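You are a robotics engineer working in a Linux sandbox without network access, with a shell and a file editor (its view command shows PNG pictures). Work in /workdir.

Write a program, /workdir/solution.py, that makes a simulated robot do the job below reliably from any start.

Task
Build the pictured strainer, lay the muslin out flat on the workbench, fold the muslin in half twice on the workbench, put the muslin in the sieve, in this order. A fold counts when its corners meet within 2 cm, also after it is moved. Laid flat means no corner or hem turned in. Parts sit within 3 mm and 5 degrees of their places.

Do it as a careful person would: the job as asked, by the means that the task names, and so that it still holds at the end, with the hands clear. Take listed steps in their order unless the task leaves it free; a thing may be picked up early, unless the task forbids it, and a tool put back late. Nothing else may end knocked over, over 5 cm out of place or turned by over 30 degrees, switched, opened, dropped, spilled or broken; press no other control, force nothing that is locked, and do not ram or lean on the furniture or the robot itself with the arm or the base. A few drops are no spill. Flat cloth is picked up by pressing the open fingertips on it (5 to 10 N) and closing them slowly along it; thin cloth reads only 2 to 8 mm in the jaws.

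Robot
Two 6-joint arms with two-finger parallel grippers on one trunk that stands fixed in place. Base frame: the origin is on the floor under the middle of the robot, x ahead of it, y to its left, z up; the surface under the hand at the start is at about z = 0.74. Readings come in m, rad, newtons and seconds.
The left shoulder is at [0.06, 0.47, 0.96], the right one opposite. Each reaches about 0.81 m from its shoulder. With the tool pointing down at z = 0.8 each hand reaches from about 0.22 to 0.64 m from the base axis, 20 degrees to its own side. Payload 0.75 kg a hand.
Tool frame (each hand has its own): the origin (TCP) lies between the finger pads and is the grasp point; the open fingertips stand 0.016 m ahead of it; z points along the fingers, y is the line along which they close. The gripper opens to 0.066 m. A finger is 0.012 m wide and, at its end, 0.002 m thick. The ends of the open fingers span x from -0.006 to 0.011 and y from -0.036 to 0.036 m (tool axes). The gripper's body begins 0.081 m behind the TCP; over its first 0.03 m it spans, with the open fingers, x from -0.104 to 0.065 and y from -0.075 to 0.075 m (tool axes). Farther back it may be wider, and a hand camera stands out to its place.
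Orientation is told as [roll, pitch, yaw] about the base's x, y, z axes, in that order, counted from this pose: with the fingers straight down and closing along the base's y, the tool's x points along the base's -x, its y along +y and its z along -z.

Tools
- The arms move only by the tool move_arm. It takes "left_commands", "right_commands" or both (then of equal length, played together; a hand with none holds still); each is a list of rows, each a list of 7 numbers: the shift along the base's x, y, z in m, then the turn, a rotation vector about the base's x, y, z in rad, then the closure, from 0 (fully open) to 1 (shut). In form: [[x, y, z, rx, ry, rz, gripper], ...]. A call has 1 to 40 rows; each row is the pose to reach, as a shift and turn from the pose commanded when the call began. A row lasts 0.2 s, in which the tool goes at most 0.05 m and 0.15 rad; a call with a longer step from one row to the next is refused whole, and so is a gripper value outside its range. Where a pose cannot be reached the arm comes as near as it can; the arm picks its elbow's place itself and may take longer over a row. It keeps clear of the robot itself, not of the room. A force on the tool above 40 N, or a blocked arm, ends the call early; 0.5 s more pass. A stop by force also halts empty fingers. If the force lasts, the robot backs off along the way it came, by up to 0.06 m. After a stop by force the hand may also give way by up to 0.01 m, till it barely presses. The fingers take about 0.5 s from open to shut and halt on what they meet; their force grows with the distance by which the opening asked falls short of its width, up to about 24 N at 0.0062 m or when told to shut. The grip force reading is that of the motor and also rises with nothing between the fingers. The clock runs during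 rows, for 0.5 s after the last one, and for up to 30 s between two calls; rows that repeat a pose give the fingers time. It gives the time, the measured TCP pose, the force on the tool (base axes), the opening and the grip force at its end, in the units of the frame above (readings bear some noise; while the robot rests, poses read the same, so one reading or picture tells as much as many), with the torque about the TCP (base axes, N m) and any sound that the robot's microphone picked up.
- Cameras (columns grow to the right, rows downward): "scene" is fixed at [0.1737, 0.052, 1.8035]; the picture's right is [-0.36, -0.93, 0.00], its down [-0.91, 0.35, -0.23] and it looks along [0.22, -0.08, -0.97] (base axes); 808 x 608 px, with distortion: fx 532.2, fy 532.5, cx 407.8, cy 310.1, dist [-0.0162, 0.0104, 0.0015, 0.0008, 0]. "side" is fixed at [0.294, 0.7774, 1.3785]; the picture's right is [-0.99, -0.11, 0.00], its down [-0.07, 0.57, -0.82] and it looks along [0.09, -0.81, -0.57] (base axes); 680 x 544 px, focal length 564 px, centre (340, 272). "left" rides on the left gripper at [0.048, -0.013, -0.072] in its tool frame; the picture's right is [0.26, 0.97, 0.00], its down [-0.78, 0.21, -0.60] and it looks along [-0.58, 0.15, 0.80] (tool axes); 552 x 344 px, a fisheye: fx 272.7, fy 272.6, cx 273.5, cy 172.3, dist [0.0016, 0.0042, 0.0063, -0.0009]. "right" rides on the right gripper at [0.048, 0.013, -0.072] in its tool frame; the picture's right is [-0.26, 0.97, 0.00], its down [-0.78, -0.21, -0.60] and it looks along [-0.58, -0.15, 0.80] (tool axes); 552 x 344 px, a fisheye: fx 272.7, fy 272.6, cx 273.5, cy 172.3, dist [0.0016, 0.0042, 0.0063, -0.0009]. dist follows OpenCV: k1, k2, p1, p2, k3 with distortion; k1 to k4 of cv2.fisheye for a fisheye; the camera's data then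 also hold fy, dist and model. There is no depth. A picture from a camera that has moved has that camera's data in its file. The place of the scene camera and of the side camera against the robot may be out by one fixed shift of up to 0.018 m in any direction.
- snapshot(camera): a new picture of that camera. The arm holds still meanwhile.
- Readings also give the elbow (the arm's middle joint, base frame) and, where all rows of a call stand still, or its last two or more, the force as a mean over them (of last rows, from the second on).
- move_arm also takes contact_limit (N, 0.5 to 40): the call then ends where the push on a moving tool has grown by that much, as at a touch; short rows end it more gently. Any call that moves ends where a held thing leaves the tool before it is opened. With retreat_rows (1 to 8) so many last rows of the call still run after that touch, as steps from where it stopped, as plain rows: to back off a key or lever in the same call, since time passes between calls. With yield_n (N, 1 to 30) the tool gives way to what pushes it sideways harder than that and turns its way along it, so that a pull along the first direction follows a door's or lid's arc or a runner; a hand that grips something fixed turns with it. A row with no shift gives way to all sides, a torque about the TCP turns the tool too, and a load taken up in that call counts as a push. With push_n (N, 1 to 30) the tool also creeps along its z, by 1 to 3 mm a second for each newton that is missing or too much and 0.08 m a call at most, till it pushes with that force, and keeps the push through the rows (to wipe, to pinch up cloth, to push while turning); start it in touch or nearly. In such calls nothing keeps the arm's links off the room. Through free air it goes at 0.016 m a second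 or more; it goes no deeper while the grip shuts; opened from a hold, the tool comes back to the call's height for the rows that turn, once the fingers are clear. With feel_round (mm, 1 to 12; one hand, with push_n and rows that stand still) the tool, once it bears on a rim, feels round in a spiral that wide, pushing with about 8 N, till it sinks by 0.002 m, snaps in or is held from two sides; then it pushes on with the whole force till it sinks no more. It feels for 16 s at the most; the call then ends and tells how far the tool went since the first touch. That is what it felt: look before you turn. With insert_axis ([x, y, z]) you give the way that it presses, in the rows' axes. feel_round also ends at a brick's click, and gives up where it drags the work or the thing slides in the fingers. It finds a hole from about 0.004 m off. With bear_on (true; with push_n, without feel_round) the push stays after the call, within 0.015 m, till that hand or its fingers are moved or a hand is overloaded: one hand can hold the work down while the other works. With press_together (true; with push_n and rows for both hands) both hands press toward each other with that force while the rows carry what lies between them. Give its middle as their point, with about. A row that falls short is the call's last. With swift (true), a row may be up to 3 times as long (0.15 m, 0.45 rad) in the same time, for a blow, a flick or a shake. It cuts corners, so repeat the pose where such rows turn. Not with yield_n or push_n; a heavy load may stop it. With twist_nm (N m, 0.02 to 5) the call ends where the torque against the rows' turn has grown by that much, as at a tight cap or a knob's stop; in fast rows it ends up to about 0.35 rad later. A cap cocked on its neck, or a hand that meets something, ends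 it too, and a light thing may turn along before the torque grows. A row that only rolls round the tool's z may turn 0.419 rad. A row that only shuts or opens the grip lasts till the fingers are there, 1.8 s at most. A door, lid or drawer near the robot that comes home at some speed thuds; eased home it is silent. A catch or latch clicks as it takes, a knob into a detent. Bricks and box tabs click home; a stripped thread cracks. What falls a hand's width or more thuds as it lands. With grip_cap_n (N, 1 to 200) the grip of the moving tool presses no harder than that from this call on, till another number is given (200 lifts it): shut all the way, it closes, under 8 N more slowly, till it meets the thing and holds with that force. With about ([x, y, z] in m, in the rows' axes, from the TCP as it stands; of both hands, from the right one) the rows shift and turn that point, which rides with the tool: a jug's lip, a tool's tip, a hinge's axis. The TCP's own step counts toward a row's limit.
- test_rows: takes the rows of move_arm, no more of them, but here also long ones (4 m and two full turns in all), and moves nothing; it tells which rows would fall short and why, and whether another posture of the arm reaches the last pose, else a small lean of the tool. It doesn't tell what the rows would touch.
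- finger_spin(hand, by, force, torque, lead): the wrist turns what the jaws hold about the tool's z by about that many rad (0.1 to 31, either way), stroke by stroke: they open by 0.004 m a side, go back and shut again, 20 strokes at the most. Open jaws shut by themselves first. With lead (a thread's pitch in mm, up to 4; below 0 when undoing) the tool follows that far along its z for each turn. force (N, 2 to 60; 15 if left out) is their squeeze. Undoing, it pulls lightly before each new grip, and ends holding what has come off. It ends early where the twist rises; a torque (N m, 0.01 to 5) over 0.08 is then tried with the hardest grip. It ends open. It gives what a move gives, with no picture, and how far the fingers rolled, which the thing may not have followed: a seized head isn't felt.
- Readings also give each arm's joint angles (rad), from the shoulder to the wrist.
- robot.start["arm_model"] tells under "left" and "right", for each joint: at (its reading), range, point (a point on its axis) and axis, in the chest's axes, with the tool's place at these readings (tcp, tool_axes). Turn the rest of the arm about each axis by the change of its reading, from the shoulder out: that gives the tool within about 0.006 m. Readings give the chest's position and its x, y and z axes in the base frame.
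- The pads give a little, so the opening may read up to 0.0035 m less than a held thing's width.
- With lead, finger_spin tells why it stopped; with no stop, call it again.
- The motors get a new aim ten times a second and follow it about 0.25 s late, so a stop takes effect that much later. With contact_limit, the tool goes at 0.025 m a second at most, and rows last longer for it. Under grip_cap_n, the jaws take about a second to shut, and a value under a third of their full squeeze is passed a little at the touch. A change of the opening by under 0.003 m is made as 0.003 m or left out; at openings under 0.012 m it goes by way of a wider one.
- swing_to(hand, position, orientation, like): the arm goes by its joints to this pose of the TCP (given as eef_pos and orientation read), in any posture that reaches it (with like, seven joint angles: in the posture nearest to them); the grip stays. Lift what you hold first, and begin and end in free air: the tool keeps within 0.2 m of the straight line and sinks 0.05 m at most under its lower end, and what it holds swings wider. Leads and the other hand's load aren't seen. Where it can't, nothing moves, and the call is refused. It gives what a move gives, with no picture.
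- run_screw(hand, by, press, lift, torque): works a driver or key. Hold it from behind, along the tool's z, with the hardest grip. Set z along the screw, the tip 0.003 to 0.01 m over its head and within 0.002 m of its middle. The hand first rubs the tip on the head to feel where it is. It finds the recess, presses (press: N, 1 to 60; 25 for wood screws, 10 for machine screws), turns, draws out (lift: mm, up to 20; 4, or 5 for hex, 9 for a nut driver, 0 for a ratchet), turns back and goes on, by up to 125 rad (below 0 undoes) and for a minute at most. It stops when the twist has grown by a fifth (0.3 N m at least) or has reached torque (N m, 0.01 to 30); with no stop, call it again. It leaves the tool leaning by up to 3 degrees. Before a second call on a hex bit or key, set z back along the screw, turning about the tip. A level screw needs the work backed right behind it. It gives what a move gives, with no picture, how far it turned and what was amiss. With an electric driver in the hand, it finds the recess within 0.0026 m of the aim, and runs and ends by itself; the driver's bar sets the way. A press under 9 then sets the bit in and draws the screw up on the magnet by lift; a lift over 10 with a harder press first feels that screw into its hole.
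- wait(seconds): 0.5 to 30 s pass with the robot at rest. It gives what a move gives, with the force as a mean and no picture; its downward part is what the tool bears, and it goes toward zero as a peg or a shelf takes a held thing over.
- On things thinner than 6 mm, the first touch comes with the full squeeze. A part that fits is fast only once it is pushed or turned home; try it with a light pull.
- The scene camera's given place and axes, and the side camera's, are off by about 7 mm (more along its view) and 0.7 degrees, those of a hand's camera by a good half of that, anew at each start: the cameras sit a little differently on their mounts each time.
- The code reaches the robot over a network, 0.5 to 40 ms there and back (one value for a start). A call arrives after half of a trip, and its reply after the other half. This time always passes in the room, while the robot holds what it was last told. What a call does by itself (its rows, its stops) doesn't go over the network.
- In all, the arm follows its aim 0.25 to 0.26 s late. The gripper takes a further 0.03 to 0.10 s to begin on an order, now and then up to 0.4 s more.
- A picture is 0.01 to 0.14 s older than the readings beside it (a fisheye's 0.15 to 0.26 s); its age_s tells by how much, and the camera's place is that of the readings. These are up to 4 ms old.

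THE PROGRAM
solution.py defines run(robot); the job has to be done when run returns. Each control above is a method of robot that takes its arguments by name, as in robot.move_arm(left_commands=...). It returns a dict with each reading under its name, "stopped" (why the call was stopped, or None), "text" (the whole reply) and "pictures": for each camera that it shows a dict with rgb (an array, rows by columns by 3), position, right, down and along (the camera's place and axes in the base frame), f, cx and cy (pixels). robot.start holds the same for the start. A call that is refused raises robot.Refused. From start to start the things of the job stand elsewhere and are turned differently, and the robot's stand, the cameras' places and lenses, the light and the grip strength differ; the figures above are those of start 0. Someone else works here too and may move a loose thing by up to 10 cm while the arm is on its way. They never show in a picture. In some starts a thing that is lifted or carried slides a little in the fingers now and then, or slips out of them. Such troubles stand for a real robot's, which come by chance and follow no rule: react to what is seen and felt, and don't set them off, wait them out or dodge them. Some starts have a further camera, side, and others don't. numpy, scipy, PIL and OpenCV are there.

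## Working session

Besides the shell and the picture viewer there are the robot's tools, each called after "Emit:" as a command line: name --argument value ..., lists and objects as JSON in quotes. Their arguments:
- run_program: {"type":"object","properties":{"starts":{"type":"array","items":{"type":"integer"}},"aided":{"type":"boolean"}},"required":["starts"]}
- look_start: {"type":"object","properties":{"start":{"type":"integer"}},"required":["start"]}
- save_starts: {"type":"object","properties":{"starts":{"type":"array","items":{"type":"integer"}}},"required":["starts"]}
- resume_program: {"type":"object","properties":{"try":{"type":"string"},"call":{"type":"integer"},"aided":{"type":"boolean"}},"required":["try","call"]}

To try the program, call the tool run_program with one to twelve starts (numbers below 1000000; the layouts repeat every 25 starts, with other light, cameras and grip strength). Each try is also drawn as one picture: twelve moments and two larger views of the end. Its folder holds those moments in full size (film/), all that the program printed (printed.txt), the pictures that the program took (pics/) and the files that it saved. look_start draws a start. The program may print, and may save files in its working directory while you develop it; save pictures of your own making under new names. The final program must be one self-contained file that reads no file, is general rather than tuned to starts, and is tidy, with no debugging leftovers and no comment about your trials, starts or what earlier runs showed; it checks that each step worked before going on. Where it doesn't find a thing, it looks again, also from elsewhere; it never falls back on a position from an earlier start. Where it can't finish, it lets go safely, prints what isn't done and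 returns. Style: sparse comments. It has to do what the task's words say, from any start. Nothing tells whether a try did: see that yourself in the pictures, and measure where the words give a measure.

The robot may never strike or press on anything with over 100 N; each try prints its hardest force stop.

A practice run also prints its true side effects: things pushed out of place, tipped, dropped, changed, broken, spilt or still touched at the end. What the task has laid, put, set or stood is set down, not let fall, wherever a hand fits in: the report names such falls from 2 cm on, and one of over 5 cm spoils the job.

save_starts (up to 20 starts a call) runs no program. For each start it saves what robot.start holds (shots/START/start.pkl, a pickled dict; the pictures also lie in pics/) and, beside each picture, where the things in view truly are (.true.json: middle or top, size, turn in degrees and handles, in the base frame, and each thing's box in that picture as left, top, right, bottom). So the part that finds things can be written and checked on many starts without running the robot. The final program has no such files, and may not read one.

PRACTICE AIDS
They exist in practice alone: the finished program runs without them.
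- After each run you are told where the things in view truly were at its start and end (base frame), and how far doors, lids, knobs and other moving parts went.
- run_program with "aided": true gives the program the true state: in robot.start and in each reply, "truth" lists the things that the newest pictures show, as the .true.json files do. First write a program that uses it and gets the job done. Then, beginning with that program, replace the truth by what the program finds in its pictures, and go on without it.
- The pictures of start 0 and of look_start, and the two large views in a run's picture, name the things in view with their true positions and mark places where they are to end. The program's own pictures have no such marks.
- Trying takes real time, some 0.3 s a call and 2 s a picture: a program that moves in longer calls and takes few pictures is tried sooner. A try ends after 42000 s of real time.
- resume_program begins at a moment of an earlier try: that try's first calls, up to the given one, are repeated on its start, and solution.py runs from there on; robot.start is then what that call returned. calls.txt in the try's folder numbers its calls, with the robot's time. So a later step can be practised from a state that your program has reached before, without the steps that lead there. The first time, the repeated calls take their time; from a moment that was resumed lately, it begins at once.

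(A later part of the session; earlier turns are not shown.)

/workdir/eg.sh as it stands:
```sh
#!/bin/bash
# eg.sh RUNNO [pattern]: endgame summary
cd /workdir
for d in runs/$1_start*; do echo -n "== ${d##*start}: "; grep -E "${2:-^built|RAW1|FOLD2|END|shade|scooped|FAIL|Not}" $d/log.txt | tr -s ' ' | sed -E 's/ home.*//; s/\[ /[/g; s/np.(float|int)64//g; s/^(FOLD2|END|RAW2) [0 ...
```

Emit:
run_program --starts '[100,101,103,104,106,109,113,115,116,119,120,122]' --aided true

```text
start 100: the program ran to its end; ended at 565 s after 455 calls; force stops 0; side effects: none; picture: runs/078_start100/film.png
truly, at the start (base frame, m): bamboo leg middle [0.314, 0.178, 0.81], turned 91.0 degrees; bamboo leg middle [0.315, 0.118, 0.81], turned 91.0 degrees; bamboo leg middle [0.317, 0.058, 0.81], turned 91.0 degrees; bamboo leg middle [0.318, -0.002, 0.81], turned 91.0 degrees; sieve middle [0.529, 0.282, 0.772], turned -100.0 degrees; muslin middle [0.435, -0.242, 0.758], its own corners [[0.53, -0.269, 0.742], [0.497, -0.192, 0.741], [0.368, -0.155, 0.742], [0.414, -0.341, 0.741]], 26% lying open; workbench top [0.593, -0.23, 0.74], turned 91.0 degrees; sieve top [0.529, 0.282, 0.772], turned 80.0 degrees; parts board middle [0.44, 0.151, 0.75], turned -89.0 degrees; drip stand middle [0.478, 0.032, 0.771], turned -89.0 degrees; basket middle [0.384, -0.605, 0.765], turned -89.0 degrees
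truly, at the end (base frame, m): bamboo leg middle [0.444, 0.167, 0.816], turned 93.0 degrees; bamboo leg middle [0.437, -0.009, 0.816], turned 74.0 degrees; bamboo leg middle [0.613, -0.015, 0.816], turned 65.0 degrees; sieve middle [0.529, 0.075, 0.883], turned -92.0 degrees; muslin middle [0.537, 0.062, 0.887], its own corners [[0.455, 0.105, 0.884], [0.465, 0.111, 0.884], [0.459, 0.113, 0.889], [0.459, 0.108, 0.898]], 26% lying open; workbench top [0.593, -0.23, 0.74], turned 91.0 degrees; sieve top [0.529, 0.075, 0.883], turned 88.0 degrees; basket middle [0.384, -0.605, 0.765], turned -89.0 degrees; parts board middle [0.44, 0.151, 0.75], turned -88.0 degrees; steel platter middle [0.559, -0.601, 0.752], turned -89.0 degrees; small balance middle [0.501, -0.817, 0.772], turned -89.0 degrees; drip stand middle [0.528, 0.076, 0.771], turned -92.0 degrees; yellow key middle [0.425, -0.869, 0.773], slid to -0.0 (shut 0.0, open 0.002)
truly, parts that move: yellow key slides from 0 (shut) to 2 (open) mm: -0 at the start, -0 to -0 on the way, -0 at the end

start 101: the program ran to its end; ended at 597 s after 409 calls; force stops 0; side effects: none; picture: runs/078_start101/film.png
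truly, at the start (base frame, m): bamboo leg middle [0.395, 0.148, 0.81], turned 85.0 degrees; bamboo leg middle [0.391, 0.088, 0.81], turned 85.0 degrees; bamboo leg middle [0.386, 0.028, 0.81], turned 85.0 degrees; bamboo leg middle [0.381, -0.032, 0.81], turned 85.0 degrees; sieve middle [0.58, 0.251, 0.772], turned -92.0 degrees; muslin middle [0.426, -0.311, 0.761], its own corners [[0.517, -0.313, 0.748], [0.454, -0.26, 0.741], [0.347, -0.268, 0.742], [0.426, -0.421, 0.747]], 22% lying open; workbench top [0.63, -0.288, 0.74], turned 85.0 degrees; sieve top [0.58, 0.251, 0.772], turned 88.0 degrees; parts board middle [0.518, 0.108, 0.75], turned -95.0 degrees; drip stand middle [0.543, -0.015, 0.771], turned -95.0 degrees
truly, at the end (base frame, m): bamboo leg middle [0.697, 0.116, 0.816], turned 139.0 degrees; bamboo leg middle [0.522, 0.134, 0.816], turned 91.0 degrees; bamboo leg middle [0.503, -0.041, 0.816], turned 72.0 degrees; sieve middle [0.6, 0.037, 0.883], turned -96.0 degrees; muslin middle [0.599, 0.042, 0.887], its own corners [[0.538, 0.106, 0.892], [0.532, 0.106, 0.884], [0.533, 0.111, 0.892], [0.586, 0.082, 0.887]], 27% lying open; workbench top [0.63, -0.288, 0.74], turned 85.0 degrees; sieve top [0.6, 0.037, 0.883], turned 84.0 degrees; basket middle [0.382, -0.639, 0.765], turned -95.0 degrees; parts board middle [0.518, 0.108, 0.75], turned -95.0 degrees; steel platter middle [0.556, -0.653, 0.752], turned -95.0 degrees; small balance middle [0.476, -0.862, 0.772], turned -95.0 degrees; drip stand middle [0.6, 0.038, 0.771], turned -96.0 degrees; yellow key middle [0.395, -0.906, 0.773], slid to -0.0 (shut 0.0, open 0.002)
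truly, parts that move: yellow key slides from 0 (shut) to 2 (open) mm: -0 at the start, -0 to -0 on the way, -0 at the end

start 103: the program ran to its end; ended at 532 s after 377 calls; force stops 0; side effects: none; picture: runs/078_start103/film.png
truly, at the start (base frame, m): bamboo leg middle [0.389, 0.159, 0.81], turned 90.0 degrees; bamboo leg middle [0.389, 0.099, 0.81], turned 90.0 degrees; bamboo leg middle [0.39, 0.039, 0.81], turned 90.0 degrees; bamboo leg middle [0.39, -0.021, 0.81], turned 90.0 degrees; sieve middle [0.617, 0.281, 0.772], turned -86.0 degrees; muslin middle [0.439, -0.291, 0.76], its own corners [[0.523, -0.286, 0.746], [0.464, -0.236, 0.741], [0.362, -0.235, 0.741], [0.435, -0.39, 0.741]], 22% lying open; workbench top [0.66, -0.255, 0.74], turned 90.0 degrees; sieve top [0.617, 0.281, 0.772], turned 94.0 degrees; parts board middle [0.514, 0.13, 0.75], turned -90.0 degrees; drip stand middle [0.55, 0.01, 0.771], turned -90.0 degrees; basket middle [0.442, -0.626, 0.765], turned -90.0 degrees; steel platter middle [0.617, -0.625, 0.752], turned -90.0 degrees
truly, at the end (base frame, m): bamboo leg middle [0.683, 0.16, 0.816], turned 150.0 degrees; bamboo leg middle [0.507, 0.154, 0.816], turned 95.0 degrees; bamboo leg middle [0.512, -0.022, 0.816], turned 78.0 degrees; bamboo leg middle [0.688, -0.016, 0.816], turned 105.0 degrees; sieve middle [0.598, 0.068, 0.883], turned -88.0 degrees; muslin middle [0.595, 0.068, 0.886], its own corners [[0.528, 0.124, 0.89], [0.527, 0.13, 0.884], [0.53, 0.131, 0.887], [0.534, 0.138, 0.885]], 27% lying open; workbench top [0.66, -0.255, 0.74], turned 90.0 degrees; sieve top [0.598, 0.068, 0.883], turned 92.0 degrees; basket middle [0.442, -0.626, 0.765], turned -90.0 degrees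; parts board middle [0.514, 0.129, 0.75], turned -90.0 degrees; steel platter middle [0.617, -0.625, 0.752], turned -90.0 degrees; drip stand middle [0.597, 0.069, 0.771], turned -88.0 degrees; small balance middle [0.555, -0.84, 0.772], turned -90.0 degrees; yellow key middle [0.477, -0.891, 0.773], slid to -0.0 (shut 0.0, open 0.002)
truly, parts that move: yellow key slides from 0 (shut) to 2 (open) mm: -0 at the start, -0 to -0 on the way, -0 at the end

start 104: the program ran to its end; ended at 638 s after 439 calls; force stops 0; side effects: none; picture: runs/078_start104/film.png
truly, at the start (base frame, m): bamboo leg middle [0.324, 0.265, 0.81], turned 93.0 degrees; bamboo leg middle [0.327, 0.205, 0.81], turned 93.0 degrees; bamboo leg middle [0.33, 0.145, 0.81], turned 93.0 degrees; bamboo leg middle [0.333, 0.086, 0.81], turned 93.0 degrees; sieve middle [0.48, 0.363, 0.772], turned -87.0 degrees; muslin middle [0.525, -0.177, 0.761], its own corners [[0.617, -0.199, 0.753], [0.577, -0.119, 0.74], [0.462, -0.1, 0.741], [0.528, -0.247, 0.741]], 23% lying open; workbench top [0.613, -0.136, 0.74], turned 93.0 degrees; sieve top [0.48, 0.363, 0.772], turned 93.0 degrees; drip stand middle [0.491, 0.123, 0.771], turned -87.0 degrees; parts board middle [0.451, 0.241, 0.75], turned -87.0 degrees; leaflet middle [0.779, 0.214, 0.873], turned -76.0 degrees
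truly, at the end (base frame, m): bamboo leg middle [0.583, 0.043, 0.816], turned 155.0 degrees; bamboo leg middle [0.397, 0.208, 0.816], turned 103.0 degrees; bamboo leg middle [0.407, 0.032, 0.816], turned 85.0 degrees; sieve middle [0.491, 0.125, 0.883], turned -87.0 degrees; muslin middle [0.454, -0.21, 0.742], its own corners [[0.591, -0.329, 0.743], [0.32, -0.343, 0.741], [0.319, -0.097, 0.757], [0.575, -0.104, 0.757]], 87% lying open; workbench top [0.613, -0.136, 0.74], turned 93.0 degrees; sieve top [0.491, 0.125, 0.883], turned 93.0 degrees; basket middle [0.412, -0.516, 0.765], turned -87.0 degrees; folded yellow t-shirt middle [0.437, 0.692, 0.769], turned -86.0 degrees; folded yellow t-shirt middle [0.454, 0.698, 0.749], turned -89.0 degrees
truly, parts that move: yellow key slides from 0 (shut) to 2 (open) mm: -0 at the start, -0 to -0 on the way, -0 at the end

start 106: the program ran to its end; ended at 640 s after 421 calls; force stops 0; side effects: none; picture: runs/078_start106/film.png
truly, at the start (base frame, m): bamboo leg middle [0.317, 0.139, 0.81], turned 94.0 degrees; bamboo leg middle [0.321, 0.079, 0.81], turned 94.0 degrees; bamboo leg middle [0.325, 0.02, 0.81], turned 94.0 degrees; bamboo leg middle [0.328, -0.04, 0.81], turned 94.0 degrees; sieve middle [0.471, 0.239, 0.772], turned -86.0 degrees; muslin middle [0.464, -0.278, 0.761], its own corners [[0.551, -0.231, 0.747], [0.47, -0.208, 0.741], [0.379, -0.236, 0.746], [0.506, -0.35, 0.741]], 20% lying open; workbench top [0.612, -0.258, 0.74], turned 94.0 degrees; sieve top [0.471, 0.239, 0.772], turned 94.0 degrees; parts board middle [0.444, 0.117, 0.75], turned -86.0 degrees; drip stand middle [0.486, 0.0, 0.771], turned -86.0 degrees; basket middle [0.417, -0.641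, 0.765], turned -86.0 degrees
truly, at the end (base frame, m): bamboo leg middle [0.611, 0.15, 0.816], turned 163.0 degrees; bamboo leg middle [0.436, 0.134, 0.816], turned 103.0 degrees; bamboo leg middle [0.451, -0.041, 0.816], turned 87.0 degrees; sieve middle [0.532, 0.054, 0.883], turned -85.0 degrees; muslin middle [0.528, 0.061, 0.887], its own corners [[0.455, 0.114, 0.891], [0.453, 0.106, 0.894], [0.452, 0.113, 0.884], [0.47, 0.111, 0.885]], 27% lying open; workbench top [0.612, -0.258, 0.74], turned 94.0 degrees; sieve top [0.532, 0.054, 0.883], turned 95.0 degrees; basket middle [0.417, -0.641, 0.765], turned -86.0 degrees; parts board middle [0.444, 0.118, 0.75], turned -86.0 degrees; steel platter middle [0.591, -0.63, 0.752], turned -86.0 degrees; small balance middle [0.542, -0.848, 0.772], turned -86.0 degrees; drip stand middle [0.531, 0.054, 0.771], turned -85.0 degrees; yellow key middle [0.467, -0.903, 0.773], slid to -0.0 (shut 0.0, open 0.002)
truly, parts that move: yellow key slides from 0 (shut) to 2 (open) mm: -0 at the start, -0 to -0 on the way, -0 at the end

start 109: the program ran to its end; ended at 616 s after 538 calls; force stops 1, the hardest at 73 N; side effects: none; picture: runs/078_start109/film.png
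truly, at the start (base frame, m): bamboo leg middle [0.329, 0.134, 0.81], turned 85.0 degrees; bamboo leg middle [0.324, 0.074, 0.81], turned 85.0 degrees; bamboo leg middle [0.318, 0.014, 0.81], turned 85.0 degrees; bamboo leg middle [0.313, -0.046, 0.81], turned 85.0 degrees; sieve middle [0.579, 0.204, 0.772], turned -97.0 degrees; muslin middle [0.324, -0.352, 0.758], its own corners [[0.412, -0.332, 0.745], [0.351, -0.282, 0.741], [0.24, -0.344, 0.743], [0.33, -0.441, 0.74]], 21% lying open; workbench top [0.559, -0.304, 0.74], turned 85.0 degrees; sieve top [0.579, 0.204, 0.772], turned 83.0 degrees; parts board middle [0.451, 0.092, 0.75], turned -95.0 degrees; drip stand middle [0.475, -0.031, 0.771], turned -95.0 degrees; basket middle [0.306, -0.653, 0.765], turned -95.0 degrees
truly, at the end (base frame, m): bamboo leg middle [0.626, 0.099, 0.816], turned 141.0 degrees; bamboo leg middle [0.45, 0.117, 0.816], turned 90.0 degrees; bamboo leg middle [0.433, -0.059, 0.816], turned 72.0 degrees; sieve middle [0.53, 0.02, 0.883], turned -95.0 degrees; muslin middle [0.533, 0.012, 0.887], its own corners [[0.456, 0.061, 0.884], [0.456, 0.062, 0.886], [0.459, 0.066, 0.892], [0.459, 0.063, 0.896]], 27% lying open; workbench top [0.559, -0.304, 0.74], turned 85.0 degrees; sieve top [0.53, 0.02, 0.883], turned 85.0 degrees; basket middle [0.306, -0.653, 0.765], turned -95.0 degrees; parts board middle [0.451, 0.092, 0.75], turned -95.0 degrees; steel platter middle [0.481, -0.669, 0.752], turned -95.0 degrees; drip stand middle [0.529, 0.02, 0.771], turned -96.0 degrees; small balance middle [0.398, -0.877, 0.772], turned -95.0 degrees; yellow key middle [0.316, -0.92, 0.773], slid to -0.0 (shut 0.0, open 0.002)
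truly, parts that move: yellow key slides from 0 (shut) to 2 (open) mm: -0 at the start, -0 to -0 on the way, -0 at the end

start 113: the program ran to its end; ended at 568 s after 428 calls; force stops 0; side effects: none; picture: runs/078_start113/film.png
truly, at the start (base frame, m): bamboo leg middle [0.297, 0.266, 0.81], turned 96.0 degrees; bamboo leg middle [0.303, 0.206, 0.81], turned 96.0 degrees; bamboo leg middle [0.31, 0.147, 0.81], turned 96.0 degrees; bamboo leg middle [0.317, 0.087, 0.81], turned 96.0 degrees; sieve middle [0.535, 0.38, 0.772], turned 8.0 degrees; muslin middle [0.517, -0.193, 0.76], its own corners [[0.613, -0.18, 0.748], [0.549, -0.131, 0.741], [0.449, -0.156, 0.741], [0.525, -0.291, 0.741]], 21% lying open; workbench top [0.611, -0.116, 0.74], turned 96.0 degrees; sieve top [0.535, 0.38, 0.772], turned -172.0 degrees; drip stand middle [0.472, 0.135, 0.771], turned -84.0 degrees; parts board middle [0.424, 0.25, 0.75], turned -84.0 degrees
truly, at the end (base frame, m): bamboo leg middle [0.567, 0.061, 0.816], turned 157.0 degrees; bamboo leg middle [0.545, 0.235, 0.816], turned 96.0 degrees; bamboo leg middle [0.371, 0.214, 0.816], turned 110.0 degrees; bamboo leg middle [0.393, 0.039, 0.816], turned 87.0 degrees; sieve middle [0.469, 0.137, 0.883], turned 7.0 degrees; muslin middle [0.473, 0.13, 0.887], its own corners [[0.394, 0.174, 0.896], [0.395, 0.174, 0.895], [0.395, 0.176, 0.885], [0.393, 0.176, 0.884]], 26% lying open; workbench top [0.611, -0.116, 0.74], turned 96.0 degrees; sieve top [0.469, 0.137, 0.883], turned 97.0 degrees; basket middle [0.435, -0.508, 0.765], turned -84.0 degrees; steel platter middle [0.609, -0.489, 0.752], turned -84.0 degrees; parts board middle [0.424, 0.25, 0.75], turned -83.0 degrees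; drip stand middle [0.469, 0.137, 0.771], turned -83.0 degrees; small balance middle [0.571, -0.709, 0.772], turned -84.0 degrees; yellow key middle [0.499, -0.768, 0.773], slid to -0.0 (shut 0.0, open 0.002)
truly, parts that move: yellow key slides from 0 (shut) to 2 (open) mm: -0 at the start, -0 to -0 on the way, -0 at the end

start 115: the program ran to its end; ended at 472 s after 355 calls; force stops 0; side effects: none; picture: runs/078_start115/film.png
truly, at the start (base frame, m): bamboo leg middle [0.337, 0.137, 0.81], turned 93.0 degrees; bamboo leg middle [0.34, 0.077, 0.81], turned 93.0 degrees; bamboo leg middle [0.343, 0.018, 0.81], turned 93.0 degrees; bamboo leg middle [0.345, -0.042, 0.81], turned 93.0 degrees; sieve middle [0.522, 0.253, 0.772], turned 98.0 degrees; muslin middle [0.522, -0.311, 0.764], its own corners [[0.613, -0.333, 0.741], [0.562, -0.274, 0.741], [0.469, -0.23, 0.785], [0.526, -0.384, 0.741]], 23% lying open; workbench top [0.624, -0.265, 0.74], turned 93.0 degrees; sieve top [0.522, 0.253, 0.772], turned -82.0 degrees; parts board middle [0.463, 0.113, 0.75], turned -87.0 degrees; drip stand middle [0.504, -0.005, 0.771], turned -87.0 degrees; leaflet middle [0.766, 0.065, 0.873], turned -88.0 degrees
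truly, at the end (base frame, m): bamboo leg middle [0.457, 0.136, 0.816], turned 99.0 degrees; bamboo leg middle [0.468, -0.04, 0.816], turned 80.0 degrees; bamboo leg middle [0.644, -0.028, 0.816], turned 72.0 degrees; sieve middle [0.551, 0.054, 0.883], turned 94.0 degrees; muslin middle [0.555, 0.052, 0.889], its own corners [[0.491, 0.114, 0.893], [0.493, 0.12, 0.884], [0.496, 0.119, 0.885], [0.492, 0.119, 0.894]], 25% lying open; workbench top [0.624, -0.265, 0.74], turned 93.0 degrees; sieve top [0.551, 0.054, 0.883], turned 94.0 degrees; basket middle [0.422, -0.645, 0.765], turned -87.0 degrees; steel platter middle [0.597, -0.637, 0.752], turned -87.0 degrees; parts board middle [0.464, 0.113, 0.75], turned -87.0 degrees; small balance middle [0.543, -0.854, 0.772], turned -87.0 degrees; drip stand middle [0.55, 0.054, 0.771], turned -86.0 degrees; yellow key middle [0.468, -0.908, 0.773], slid to -0.0 (shut 0.0, open 0.002)
truly, parts that move: yellow key slides from 0 (shut) to 2 (open) mm: -0 at the start, -0 to -0 on the way, -0 at the end

start 116: the program ran to its end; ended at 659 s after 457 calls; force stops 1, the hardest at 57 N; side effects: none; picture: runs/078_start116/film.png
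truly, at the start (base frame, m): bamboo leg middle [0.328, 0.351, 0.81], turned 92.0 degrees; bamboo leg middle [0.33, 0.291, 0.81], turned 92.0 degrees; bamboo leg middle [0.333, 0.231, 0.81], turned 92.0 degrees; bamboo leg middle [0.336, 0.171, 0.81], turned 92.0 degrees; sieve middle [0.512, 0.465, 0.772], turned -10.0 degrees; muslin middle [0.499, -0.123, 0.759], its own corners [[0.584, -0.093, 0.748], [0.516, -0.046, 0.741], [0.424, -0.097, 0.773], [0.525, -0.211, 0.74]], 21% lying open; workbench top [0.615, -0.052, 0.74], turned 92.0 degrees; sieve top [0.512, 0.465, 0.772], turned 170.0 degrees; parts board middle [0.454, 0.326, 0.75], turned -88.0 degrees; drip stand middle [0.494, 0.208, 0.771], turned -88.0 degrees; leaflet middle [0.778, 0.183, 0.873], turned -90.0 degrees; basket middle [0.412, -0.432, 0.765], turned -88.0 degrees
truly, at the end (base frame, m): bamboo leg middle [0.592, 0.122, 0.816], turned 141.0 degrees; bamboo leg middle [0.413, 0.295, 0.816], turned 100.0 degrees; bamboo leg middle [0.416, 0.119, 0.816], turned 86.0 degrees; sieve middle [0.503, 0.208, 0.883], turned 2.0 degrees; muslin middle [0.389, -0.104, 0.744], its own corners [[0.294, -0.102, 0.743], [0.305, -0.119, 0.756], [0.298, -0.108, 0.744], [0.305, -0.097, 0.741]], 28% lying open; workbench top [0.615, -0.052, 0.74], turned 92.0 degrees; sieve top [0.503, 0.208, 0.883], turned 92.0 degrees; basket middle [0.412, -0.432, 0.765], turned -88.0 degrees; yellow key middle [0.457, -0.695, 0.773], slid to -0.0 (shut 0.0, open 0.002)
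truly, parts that move: yellow key slides from 0 (shut) to 2 (open) mm: -0 at the start, -0 to -0 on the way, -0 at the end

start 119: the program ran to its end; ended at 563 s after 406 calls; force stops 0; side effects: none; picture: runs/078_start119/film.png
truly, at the start (base frame, m): bamboo leg middle [0.32, 0.198, 0.81], turned 91.0 degrees; bamboo leg middle [0.322, 0.138, 0.81], turned 91.0 degrees; bamboo leg middle [0.323, 0.078, 0.81], turned 91.0 degrees; bamboo leg middle [0.325, 0.018, 0.81], turned 91.0 degrees; sieve middle [0.454, 0.321, 0.772], turned 2.0 degrees; muslin middle [0.422, -0.214, 0.755], its own corners [[0.539, -0.203, 0.743], [0.473, -0.141, 0.741], [0.364, -0.128, 0.744], [0.36, -0.345, 0.742]], 37% lying open; workbench top [0.6, -0.21, 0.74], turned 91.0 degrees; sieve top [0.454, 0.321, 0.772], turned -178.0 degrees; parts board middle [0.446, 0.171, 0.75], turned -89.0 degrees; drip stand middle [0.484, 0.052, 0.771], turned -89.0 degrees
truly, at the end (base frame, m): bamboo leg middle [0.614, 0.209, 0.816], turned 149.0 degrees; bamboo leg middle [0.439, 0.2, 0.816], turned 97.0 degrees; bamboo leg middle [0.448, 0.024, 0.816], turned 78.0 degrees; sieve middle [0.532, 0.117, 0.883], turned 3.0 degrees; muslin middle [0.522, 0.119, 0.886], its own corners [[0.45, 0.169, 0.894], [0.467, 0.164, 0.884], [0.448, 0.177, 0.889], [0.448, 0.176, 0.89]], 26% lying open; workbench top [0.6, -0.21, 0.74], turned 91.0 degrees; sieve top [0.532, 0.117, 0.883], turned 93.0 degrees; basket middle [0.39, -0.586, 0.765], turned -89.0 degrees; parts board middle [0.454, 0.183, 0.75], turned -88.0 degrees; steel platter middle [0.565, -0.581, 0.752], turned -89.0 degrees; drip stand middle [0.531, 0.117, 0.771], turned -87.0 degrees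; small balance middle [0.507, -0.798, 0.772], turned -89.0 degrees; yellow key middle [0.431, -0.85, 0.773], slid to -0.0 (shut 0.0, open 0.002)
truly, parts that move: yellow key slides from 0 (shut) to 2 (open) mm: -0 at the start, -0 to -0 on the way, -0 at the end

start 120: the program ran to its end; ended at 550 s after 451 calls; force stops 0; side effects: none; picture: runs/078_start120/film.png
truly, at the start (base frame, m): bamboo leg middle [0.342, 0.341, 0.81], turned 88.0 degrees; bamboo leg middle [0.34, 0.281, 0.81], turned 88.0 degrees; bamboo leg middle [0.337, 0.221, 0.81], turned 88.0 degrees; bamboo leg middle [0.335, 0.161, 0.81], turned 88.0 degrees; sieve middle [0.52, 0.44, 0.772], turned -18.0 degrees; muslin middle [0.433, -0.11, 0.761], its own corners [[0.531, -0.112, 0.741], [0.467, -0.068, 0.741], [0.349, -0.044, 0.741], [0.49, -0.167, 0.743]], 24% lying open; workbench top [0.594, -0.085, 0.74], turned 88.0 degrees; sieve top [0.52, 0.44, 0.772], turned 162.0 degrees; drip stand middle [0.496, 0.184, 0.771], turned -92.0 degrees; parts board middle [0.466, 0.306, 0.75], turned -92.0 degrees
truly, at the end (base frame, m): bamboo leg middle [0.588, 0.271, 0.816], turned 99.0 degrees; bamboo leg middle [0.412, 0.281, 0.816], turned 105.0 degrees; bamboo leg middle [0.402, 0.106, 0.816], turned 88.0 degrees; sieve middle [0.495, 0.189, 0.883], turned -3.0 degrees; muslin middle [0.489, 0.176, 0.891], its own corners [[0.433, 0.245, 0.885], [0.436, 0.248, 0.886], [0.458, 0.253, 0.884], [0.438, 0.249, 0.886]], 26% lying open; workbench top [0.594, -0.085, 0.74], turned 88.0 degrees; sieve top [0.495, 0.189, 0.883], turned 87.0 degrees; basket middle [0.36, -0.445, 0.765], turned -92.0 degrees; parts board middle [0.47, 0.307, 0.75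], turned -93.0 degrees; steel platter middle [0.535, -0.453, 0.752], turned -92.0 degrees; drip stand middle [0.495, 0.188, 0.771], turned -93.0 degrees; small balance middle [0.463, -0.665, 0.772], turned -92.0 degrees; yellow key middle [0.383, -0.712, 0.773], slid to -0.0 (shut 0.0, open 0.002)
truly, parts that move: yellow key slides from 0 (shut) to 2 (open) mm: -0 at the start, -0 to -0 on the way, -0 at the end

start 122: the program ran to its end; ended at 623 s after 463 calls; force stops 0; side effects: none; picture: runs/078_start122/film.png
truly, at the start (base frame, m): bamboo leg middle [0.358, 0.191, 0.81], turned 84.0 degrees; bamboo leg middle [0.352, 0.132, 0.81], turned 84.0 degrees; bamboo leg middle [0.346, 0.072, 0.81], turned 84.0 degrees; bamboo leg middle [0.341, 0.012, 0.81], turned 84.0 degrees; sieve middle [0.584, 0.283, 0.772], turned 8.0 degrees; muslin middle [0.471, -0.278, 0.754], its own corners [[0.581, -0.273, 0.742], [0.529, -0.184, 0.741], [0.399, -0.197, 0.742], [0.409, -0.406, 0.741]], 36% lying open; workbench top [0.585, -0.248, 0.74], turned 84.0 degrees; sieve top [0.584, 0.283, 0.772], turned -172.0 degrees; parts board middle [0.48, 0.149, 0.75], turned -96.0 degrees; drip stand middle [0.503, 0.027, 0.771], turned -96.0 degrees; basket middle [0.331, -0.595, 0.765], turned -96.0 degrees; steel platter middle [0.505, -0.612, 0.752], turned -96.0 degrees
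truly, at the end (base frame, m): bamboo leg middle [0.659, 0.144, 0.816], turned 134.0 degrees; bamboo leg middle [0.485, 0.171, 0.816], turned 87.0 degrees; bamboo leg middle [0.458, -0.002, 0.816], turned 71.0 degrees; bamboo leg middle [0.631, -0.03, 0.816], turned 59.0 degrees; sieve middle [0.559, 0.07, 0.883], turned -9.0 degrees; muslin middle [0.331, -0.206, 0.747], its own corners [[0.492, -0.281, 0.742], [0.355, -0.095, 0.741], [0.296, -0.161, 0.767], [0.249, -0.336, 0.741]], 65% lying open; workbench top [0.585, -0.248, 0.74], turned 84.0 degrees; sieve top [0.559, 0.07, 0.883], turned 81.0 degrees; basket middle [0.331, -0.595, 0.765], turned -96.0 degrees; steel platter middle [0.505, -0.612, 0.752], turned -96.0 degrees; folded yellow t-shirt middle [0.532, 0.597, 0.769], turned -94.0 degrees
truly, parts that move: yellow key slides from 0 (shut) to 2 (open) mm: -0 at the start, -0 to -0 on the way, -0 at the end
```

```bash
cd /workdir && ./eg.sh 078 "^built|RAW1|folded|RAW2|FOLD2|END|scooped|FAIL|STOP|again" | sed -E 's/ z \[[^]]*\]//g; s/folded/f/g' | cut -c1-900
```

```text
== 100: built 228;RAW1 407 L [23 -3] R [1 11]; f [-1 5 3 4] [0 6 0 0];RAW2 [21 0] [11 8] [22 -6] gap 23 34;FOLD2 [10 8] [4 9] [6 2] gap 13 14; f [1 1 -2 0] [0 0 0 0]; scooped 2.6 [15 7 5] [7 7 -4] [12 7 -9] [14 6 -7];END [10 6] [4 8] [4 3] gap 12 16;
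== 101: built 248; STOP 297.3 stretch<lay<spread<flatten<w in row 2 (right hand): the held thing left t;RAW1 457 L [-7 7] R [-10 15]; f [3 7 -6 -6] [0 2 7 0];RAW2 [-5 6] [43 -12] [16 -11] gap 51 52;FOLD2 [-5 5] [51 22] [3 5] gap 59 59; f [1 0 2 4] [0 0 0 1]; scooped 2.6 [-3 5 -35] [-8 0 -43] [-46 9 -1] [-8 -1 -41];END [1 5] [56 -20] [6 0] gap 60 61;
== 103: built 241;RAW1 394 L [-1 -3] R [5 0]; f [-2 3 1 -3] [1 0 0 2];RAW2 [-10 -2] [1 10] [-4 -2] gap 16 17;FOLD2 [-1 0] [-2 8] [2 -6] gap 15 15; f [4 -1 -2 -1] [4 0 0 0]; scooped 3.1 [-4 1 -29] [-9 -2 -34] [-15 1 -39] [-6 -4 -31];END [3 1] [7 8] [1 -6] gap 15 16;
== 104: built 233;RAW1 366 L [10 -1] R [-4 6]; f [-6 1 3 3] [0 0 0 0]; f [-35 1 -30 4] [0 3 22 0]; SLIP f;FAIL Slip() [('work', 2557), ('second_fold', 2359), ('f', 2352)];RAW1 476 L [-8 -4] R [12 7]; f [-2 5 1 -2] [0 1 0 6]; f [-11 9 -49 -1] [0 13 12 6]; SLIP f;FAIL Slip() [('work', 2557), ('second_fold', 2359), ('f', 2352)]; STOP 511.9 stroke<pinch<take<take_edge< in row 5 (right hand): the held thing left t; STOP 554.8 stroke<pinch<take<take_edge< in row 2 (right hand): the held thing left t;FAIL Failure('time') [('run', 2767), ('work', 2554), ('flatten', 2255), ('dev_state', 2675)];
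== 106: built 257;RAW1 493 L [15 -3] R [-7 2]; f [0 0 5 4] [4 0 0 0];RAW2 [15 -4] [2 7] [7 5] gap 16 22;FOLD2 [14 6] [1 1] [3 -2] gap 16 19; f [1 0 2 1] [1 0 0 1]; scooped 4.7 [3 4 -30] [-13 4 -28] [2 -2 -35] [2 -3 -33];END [18 -3] [3 1] [1 -7] gap 18 20;
== 109: built 222; STOP 407.2 stroke<pinch<take<take_edge< in row 2 (right hand): the held thing left t; STOP 412.6 stroke<pinch<take<take_edge< in row 6 (right hand): the force on the tool;RAW1 441 L [10 -17] R [3 -3]; f [1 1 3 -1] [0 0 1 0];RAW2 [1 -8] [7 10] [10 0] gap 19 21;FOLD2 [3 -1] [4 8] [9 4] gap 9 16; f [0 -1 -1 1] [0 0 0 0]; scooped 2.7 [14 -3 -1] [14 -3 -3] [8 -4 -11] [9 -5 -11]; again 11;END [0 1] [2 5] [3 2] gap 6 13;
== 113: built 230; STOP 300.9 stroke<pinch<take<take_edge< in row 2 (left hand): the held thing left th;RAW1 424 L [-5 -9] R [23 14]; f [-4 2 2 1] [0 0 0 4];RAW2 [-3 -4] [3 0] [11 -23] gap 26 48;FOLD2 [3 -1] [3 1] [2 -2] gap 3 10; f [-1 1 0 -4] [0 0 0 0]; scooped 2.7 [9 2 -16] [7 1 -17] [7 1 -21] [10 -1 -22];END [2 0] [2 -2] [1 -2] gap 3 12;
== 115: built 224; STOP 304.9 stroke<pinch<take<take_edge< in row 2 (left hand): the held thing left th;RAW1 328 L [13 -1] R [6 4]; f [-5 2 4 0] [0 0 0 1];RAW2 [1 2] [2 9] [5 9] gap 10 14;FOLD2 [0 2] [-4 1] [-1 -1] gap 4 9; f [-1 -2 -2 1] [0 0 0 0]; scooped 2.2 [-10 4 -36] [-12 4 -39] [-7 0 -44] [-8 0 -41];END [3 -1] [-1 -1] [-2 -6] gap 7 11;
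== 116: built 204; STOP 261.4 stroke<pinch<take<take_edge< in row 8 (right hand): the held thing left t; STOP 296.2 release<put_down<flatten<wor in row 4 (left hand): the force on the tool ;RAW1 587 L [23 5] R [1 2]; f [-4 2 6 4] [4 0 0 0]; f [0 3 -1 5] [3 1 0 0];RAW2 [22 5] [6 9] [13 -22] gap 32 43;FAIL Failure('time') [('run', 2767), ('work', 2557), ('second_fold', 2390), ('dev_tips', 2686)];
== 119: built 244;RAW1 330 L [-12 2] R [6 8]; f [-3 2 3 1] [2 9 0 0]; SLIP f;FAIL Slip() [('work', 2557), ('second_fold', 2359), ('f', 2352)];RAW1 422 L [-3 4] R [-8 15]; f [-3 -4 1 -4] [0 0 0 2];RAW2 [-5 5] [-7 0] [5 -6] gap 15 19;FOLD2 [-4 -3] [-4 -4] [3 -7] gap 8 10; f [1 1 -2 -4] [0 0 1 0]; scooped 6.5 [-4 -3 -15] [13 -6 -35] [12 -6 -36] [11 -11 -31];END [-19 13] [-19 12] [-17 5] gap 23 24;
== 120: built 234;RAW1 326 L [-6 -2] R [2 10]; f [-10 0 3 2] [13 0 0 2]; SLIP f;FAIL Slip() [('work', 2557), ('second_fold', 2359), ('f', 2352)];RAW1 412 L [8 6] R [4 12]; f [-6 1 3 7] [4 0 0 0];RAW2 [8 11] [2 11] [3 6] gap 13 13;FOLD2 [6 15] [0 5] [0 -2] gap 18 19; f [3 -1 -2 3] [2 0 0 0]; scooped 2.0 [-1 4 -26] [-17 4 -35] [-2 3 -33] [3 1 -28];END [22 6] [2 1] [-3 -3] gap 26 26;
== 122: built 236;RAW1 344 L [-9 -3] R [8 4]; f [0 -1 2 -3] [1 0 0 0];RAW2 [-14 -4] [2 8] [15 -51] gap 60 70;FOLD2 [-6 -4] [-12 8] [-9 -9] gap 17 18; f [14 -2 -1 0] [7 5 0 4]; SLIP f;FAIL Slip() [('work', 2560), ('pick_up', 2481), ('f', 2352)]; STOP 481.2 stroke<pinch<take<take_edge< in row 8 (right hand): the held thing left t; STOP 517.9 stroke<pinch<take<take_edge< in row 7 (left hand): the held thing left th; STOP 562.2 stroke<pinch<take<spread<fla in row 2 (right hand): the held thing left t; STOP 569.4 stroke<pinch<take<spread<fla in row 7 (right hand): the held thing left t;FAIL Failure('time') [('run', 2767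), ('work', 2554), ('flatten', 2255), ('dev_state', 2675)];
```

```bash
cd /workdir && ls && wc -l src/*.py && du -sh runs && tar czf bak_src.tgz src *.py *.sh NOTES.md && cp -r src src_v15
```

```text
NOTES.md
__pycache__
bak_src.tgz
big.pkl
bl.sh
cl.sh
corners.npy
crops.py
devlib.py
e1.py
e2.py
ed.py
eg.sh
fake.py
fakestrip.py
first.py
flib.py
hands.py
heaps.pkl
last.sh
lastof.py
lg.sh
m3.sh
mk.sh
mock.py
mock2.py
mock3.py
mock3_all.py
mock3_one.py
mock3_stages.py
mock3_stages_old.py
pics
pv.py
raw.py
rl.sh
runs
sheet.py
shots
show.py
smoke.py
smokeb.py
solution.py
src
src_v1
src_v10
src_v11
src_v12
src_v13
src_v14
src_v2
src_v3
src_v4
src_v5
src_v6
src_v7
src_v8
src_v9
st.py
start0
states
strip.py
t7.py
t80.py
t81.py
t82.py
t83.py
t84.py
t85.py
t86.py
t87.py
t88.py
t89.py
t90.py
t91.py
tags.py
tr.py
v
vv.py
   308 src/arm.py
    62 src/arm0.py
   166 src/base.py
   446 src/build.py
   129 src/calib.py
   154 src/cloth.py
   183 src/dev.py
   177 src/edges.py
    34 src/exp1.py
    33 src/exp10.py
    16 src/exp11.py
    67 src/exp12.py
    31 src/exp13.py
    25 src/exp14.py
    68 src/exp15.py
    85 src/exp16.py
     5 src/exp17.py
    26 src/exp18.py
    27 src/exp19.py
    24 src/exp2.py
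    16 src/exp20.py
    14 src/exp21.py
    30 src/exp22.py
    13 src/exp23.py
    27 src/exp24.py
    34 src/exp25.py
    10 src/exp26.py
    31 src/exp27.py
    26 src/exp28.py
    18 src/exp3.py
    16 src/exp4.py
    13 src/exp5.py
    20 src/exp6.py
     9 src/exp7.py
    67 src/exp8.py
    37 src/exp9.py
   775 src/fold.py
   464 src/fold_gather.py
   192 src/fold_old.py
   521 src/fold_roll.py
    54 src/job.py
    19 src/main.py
   192 src/parts.py
   171 src/reach.py
     1 src/var.py
  4836 total
6.1G	runs
```

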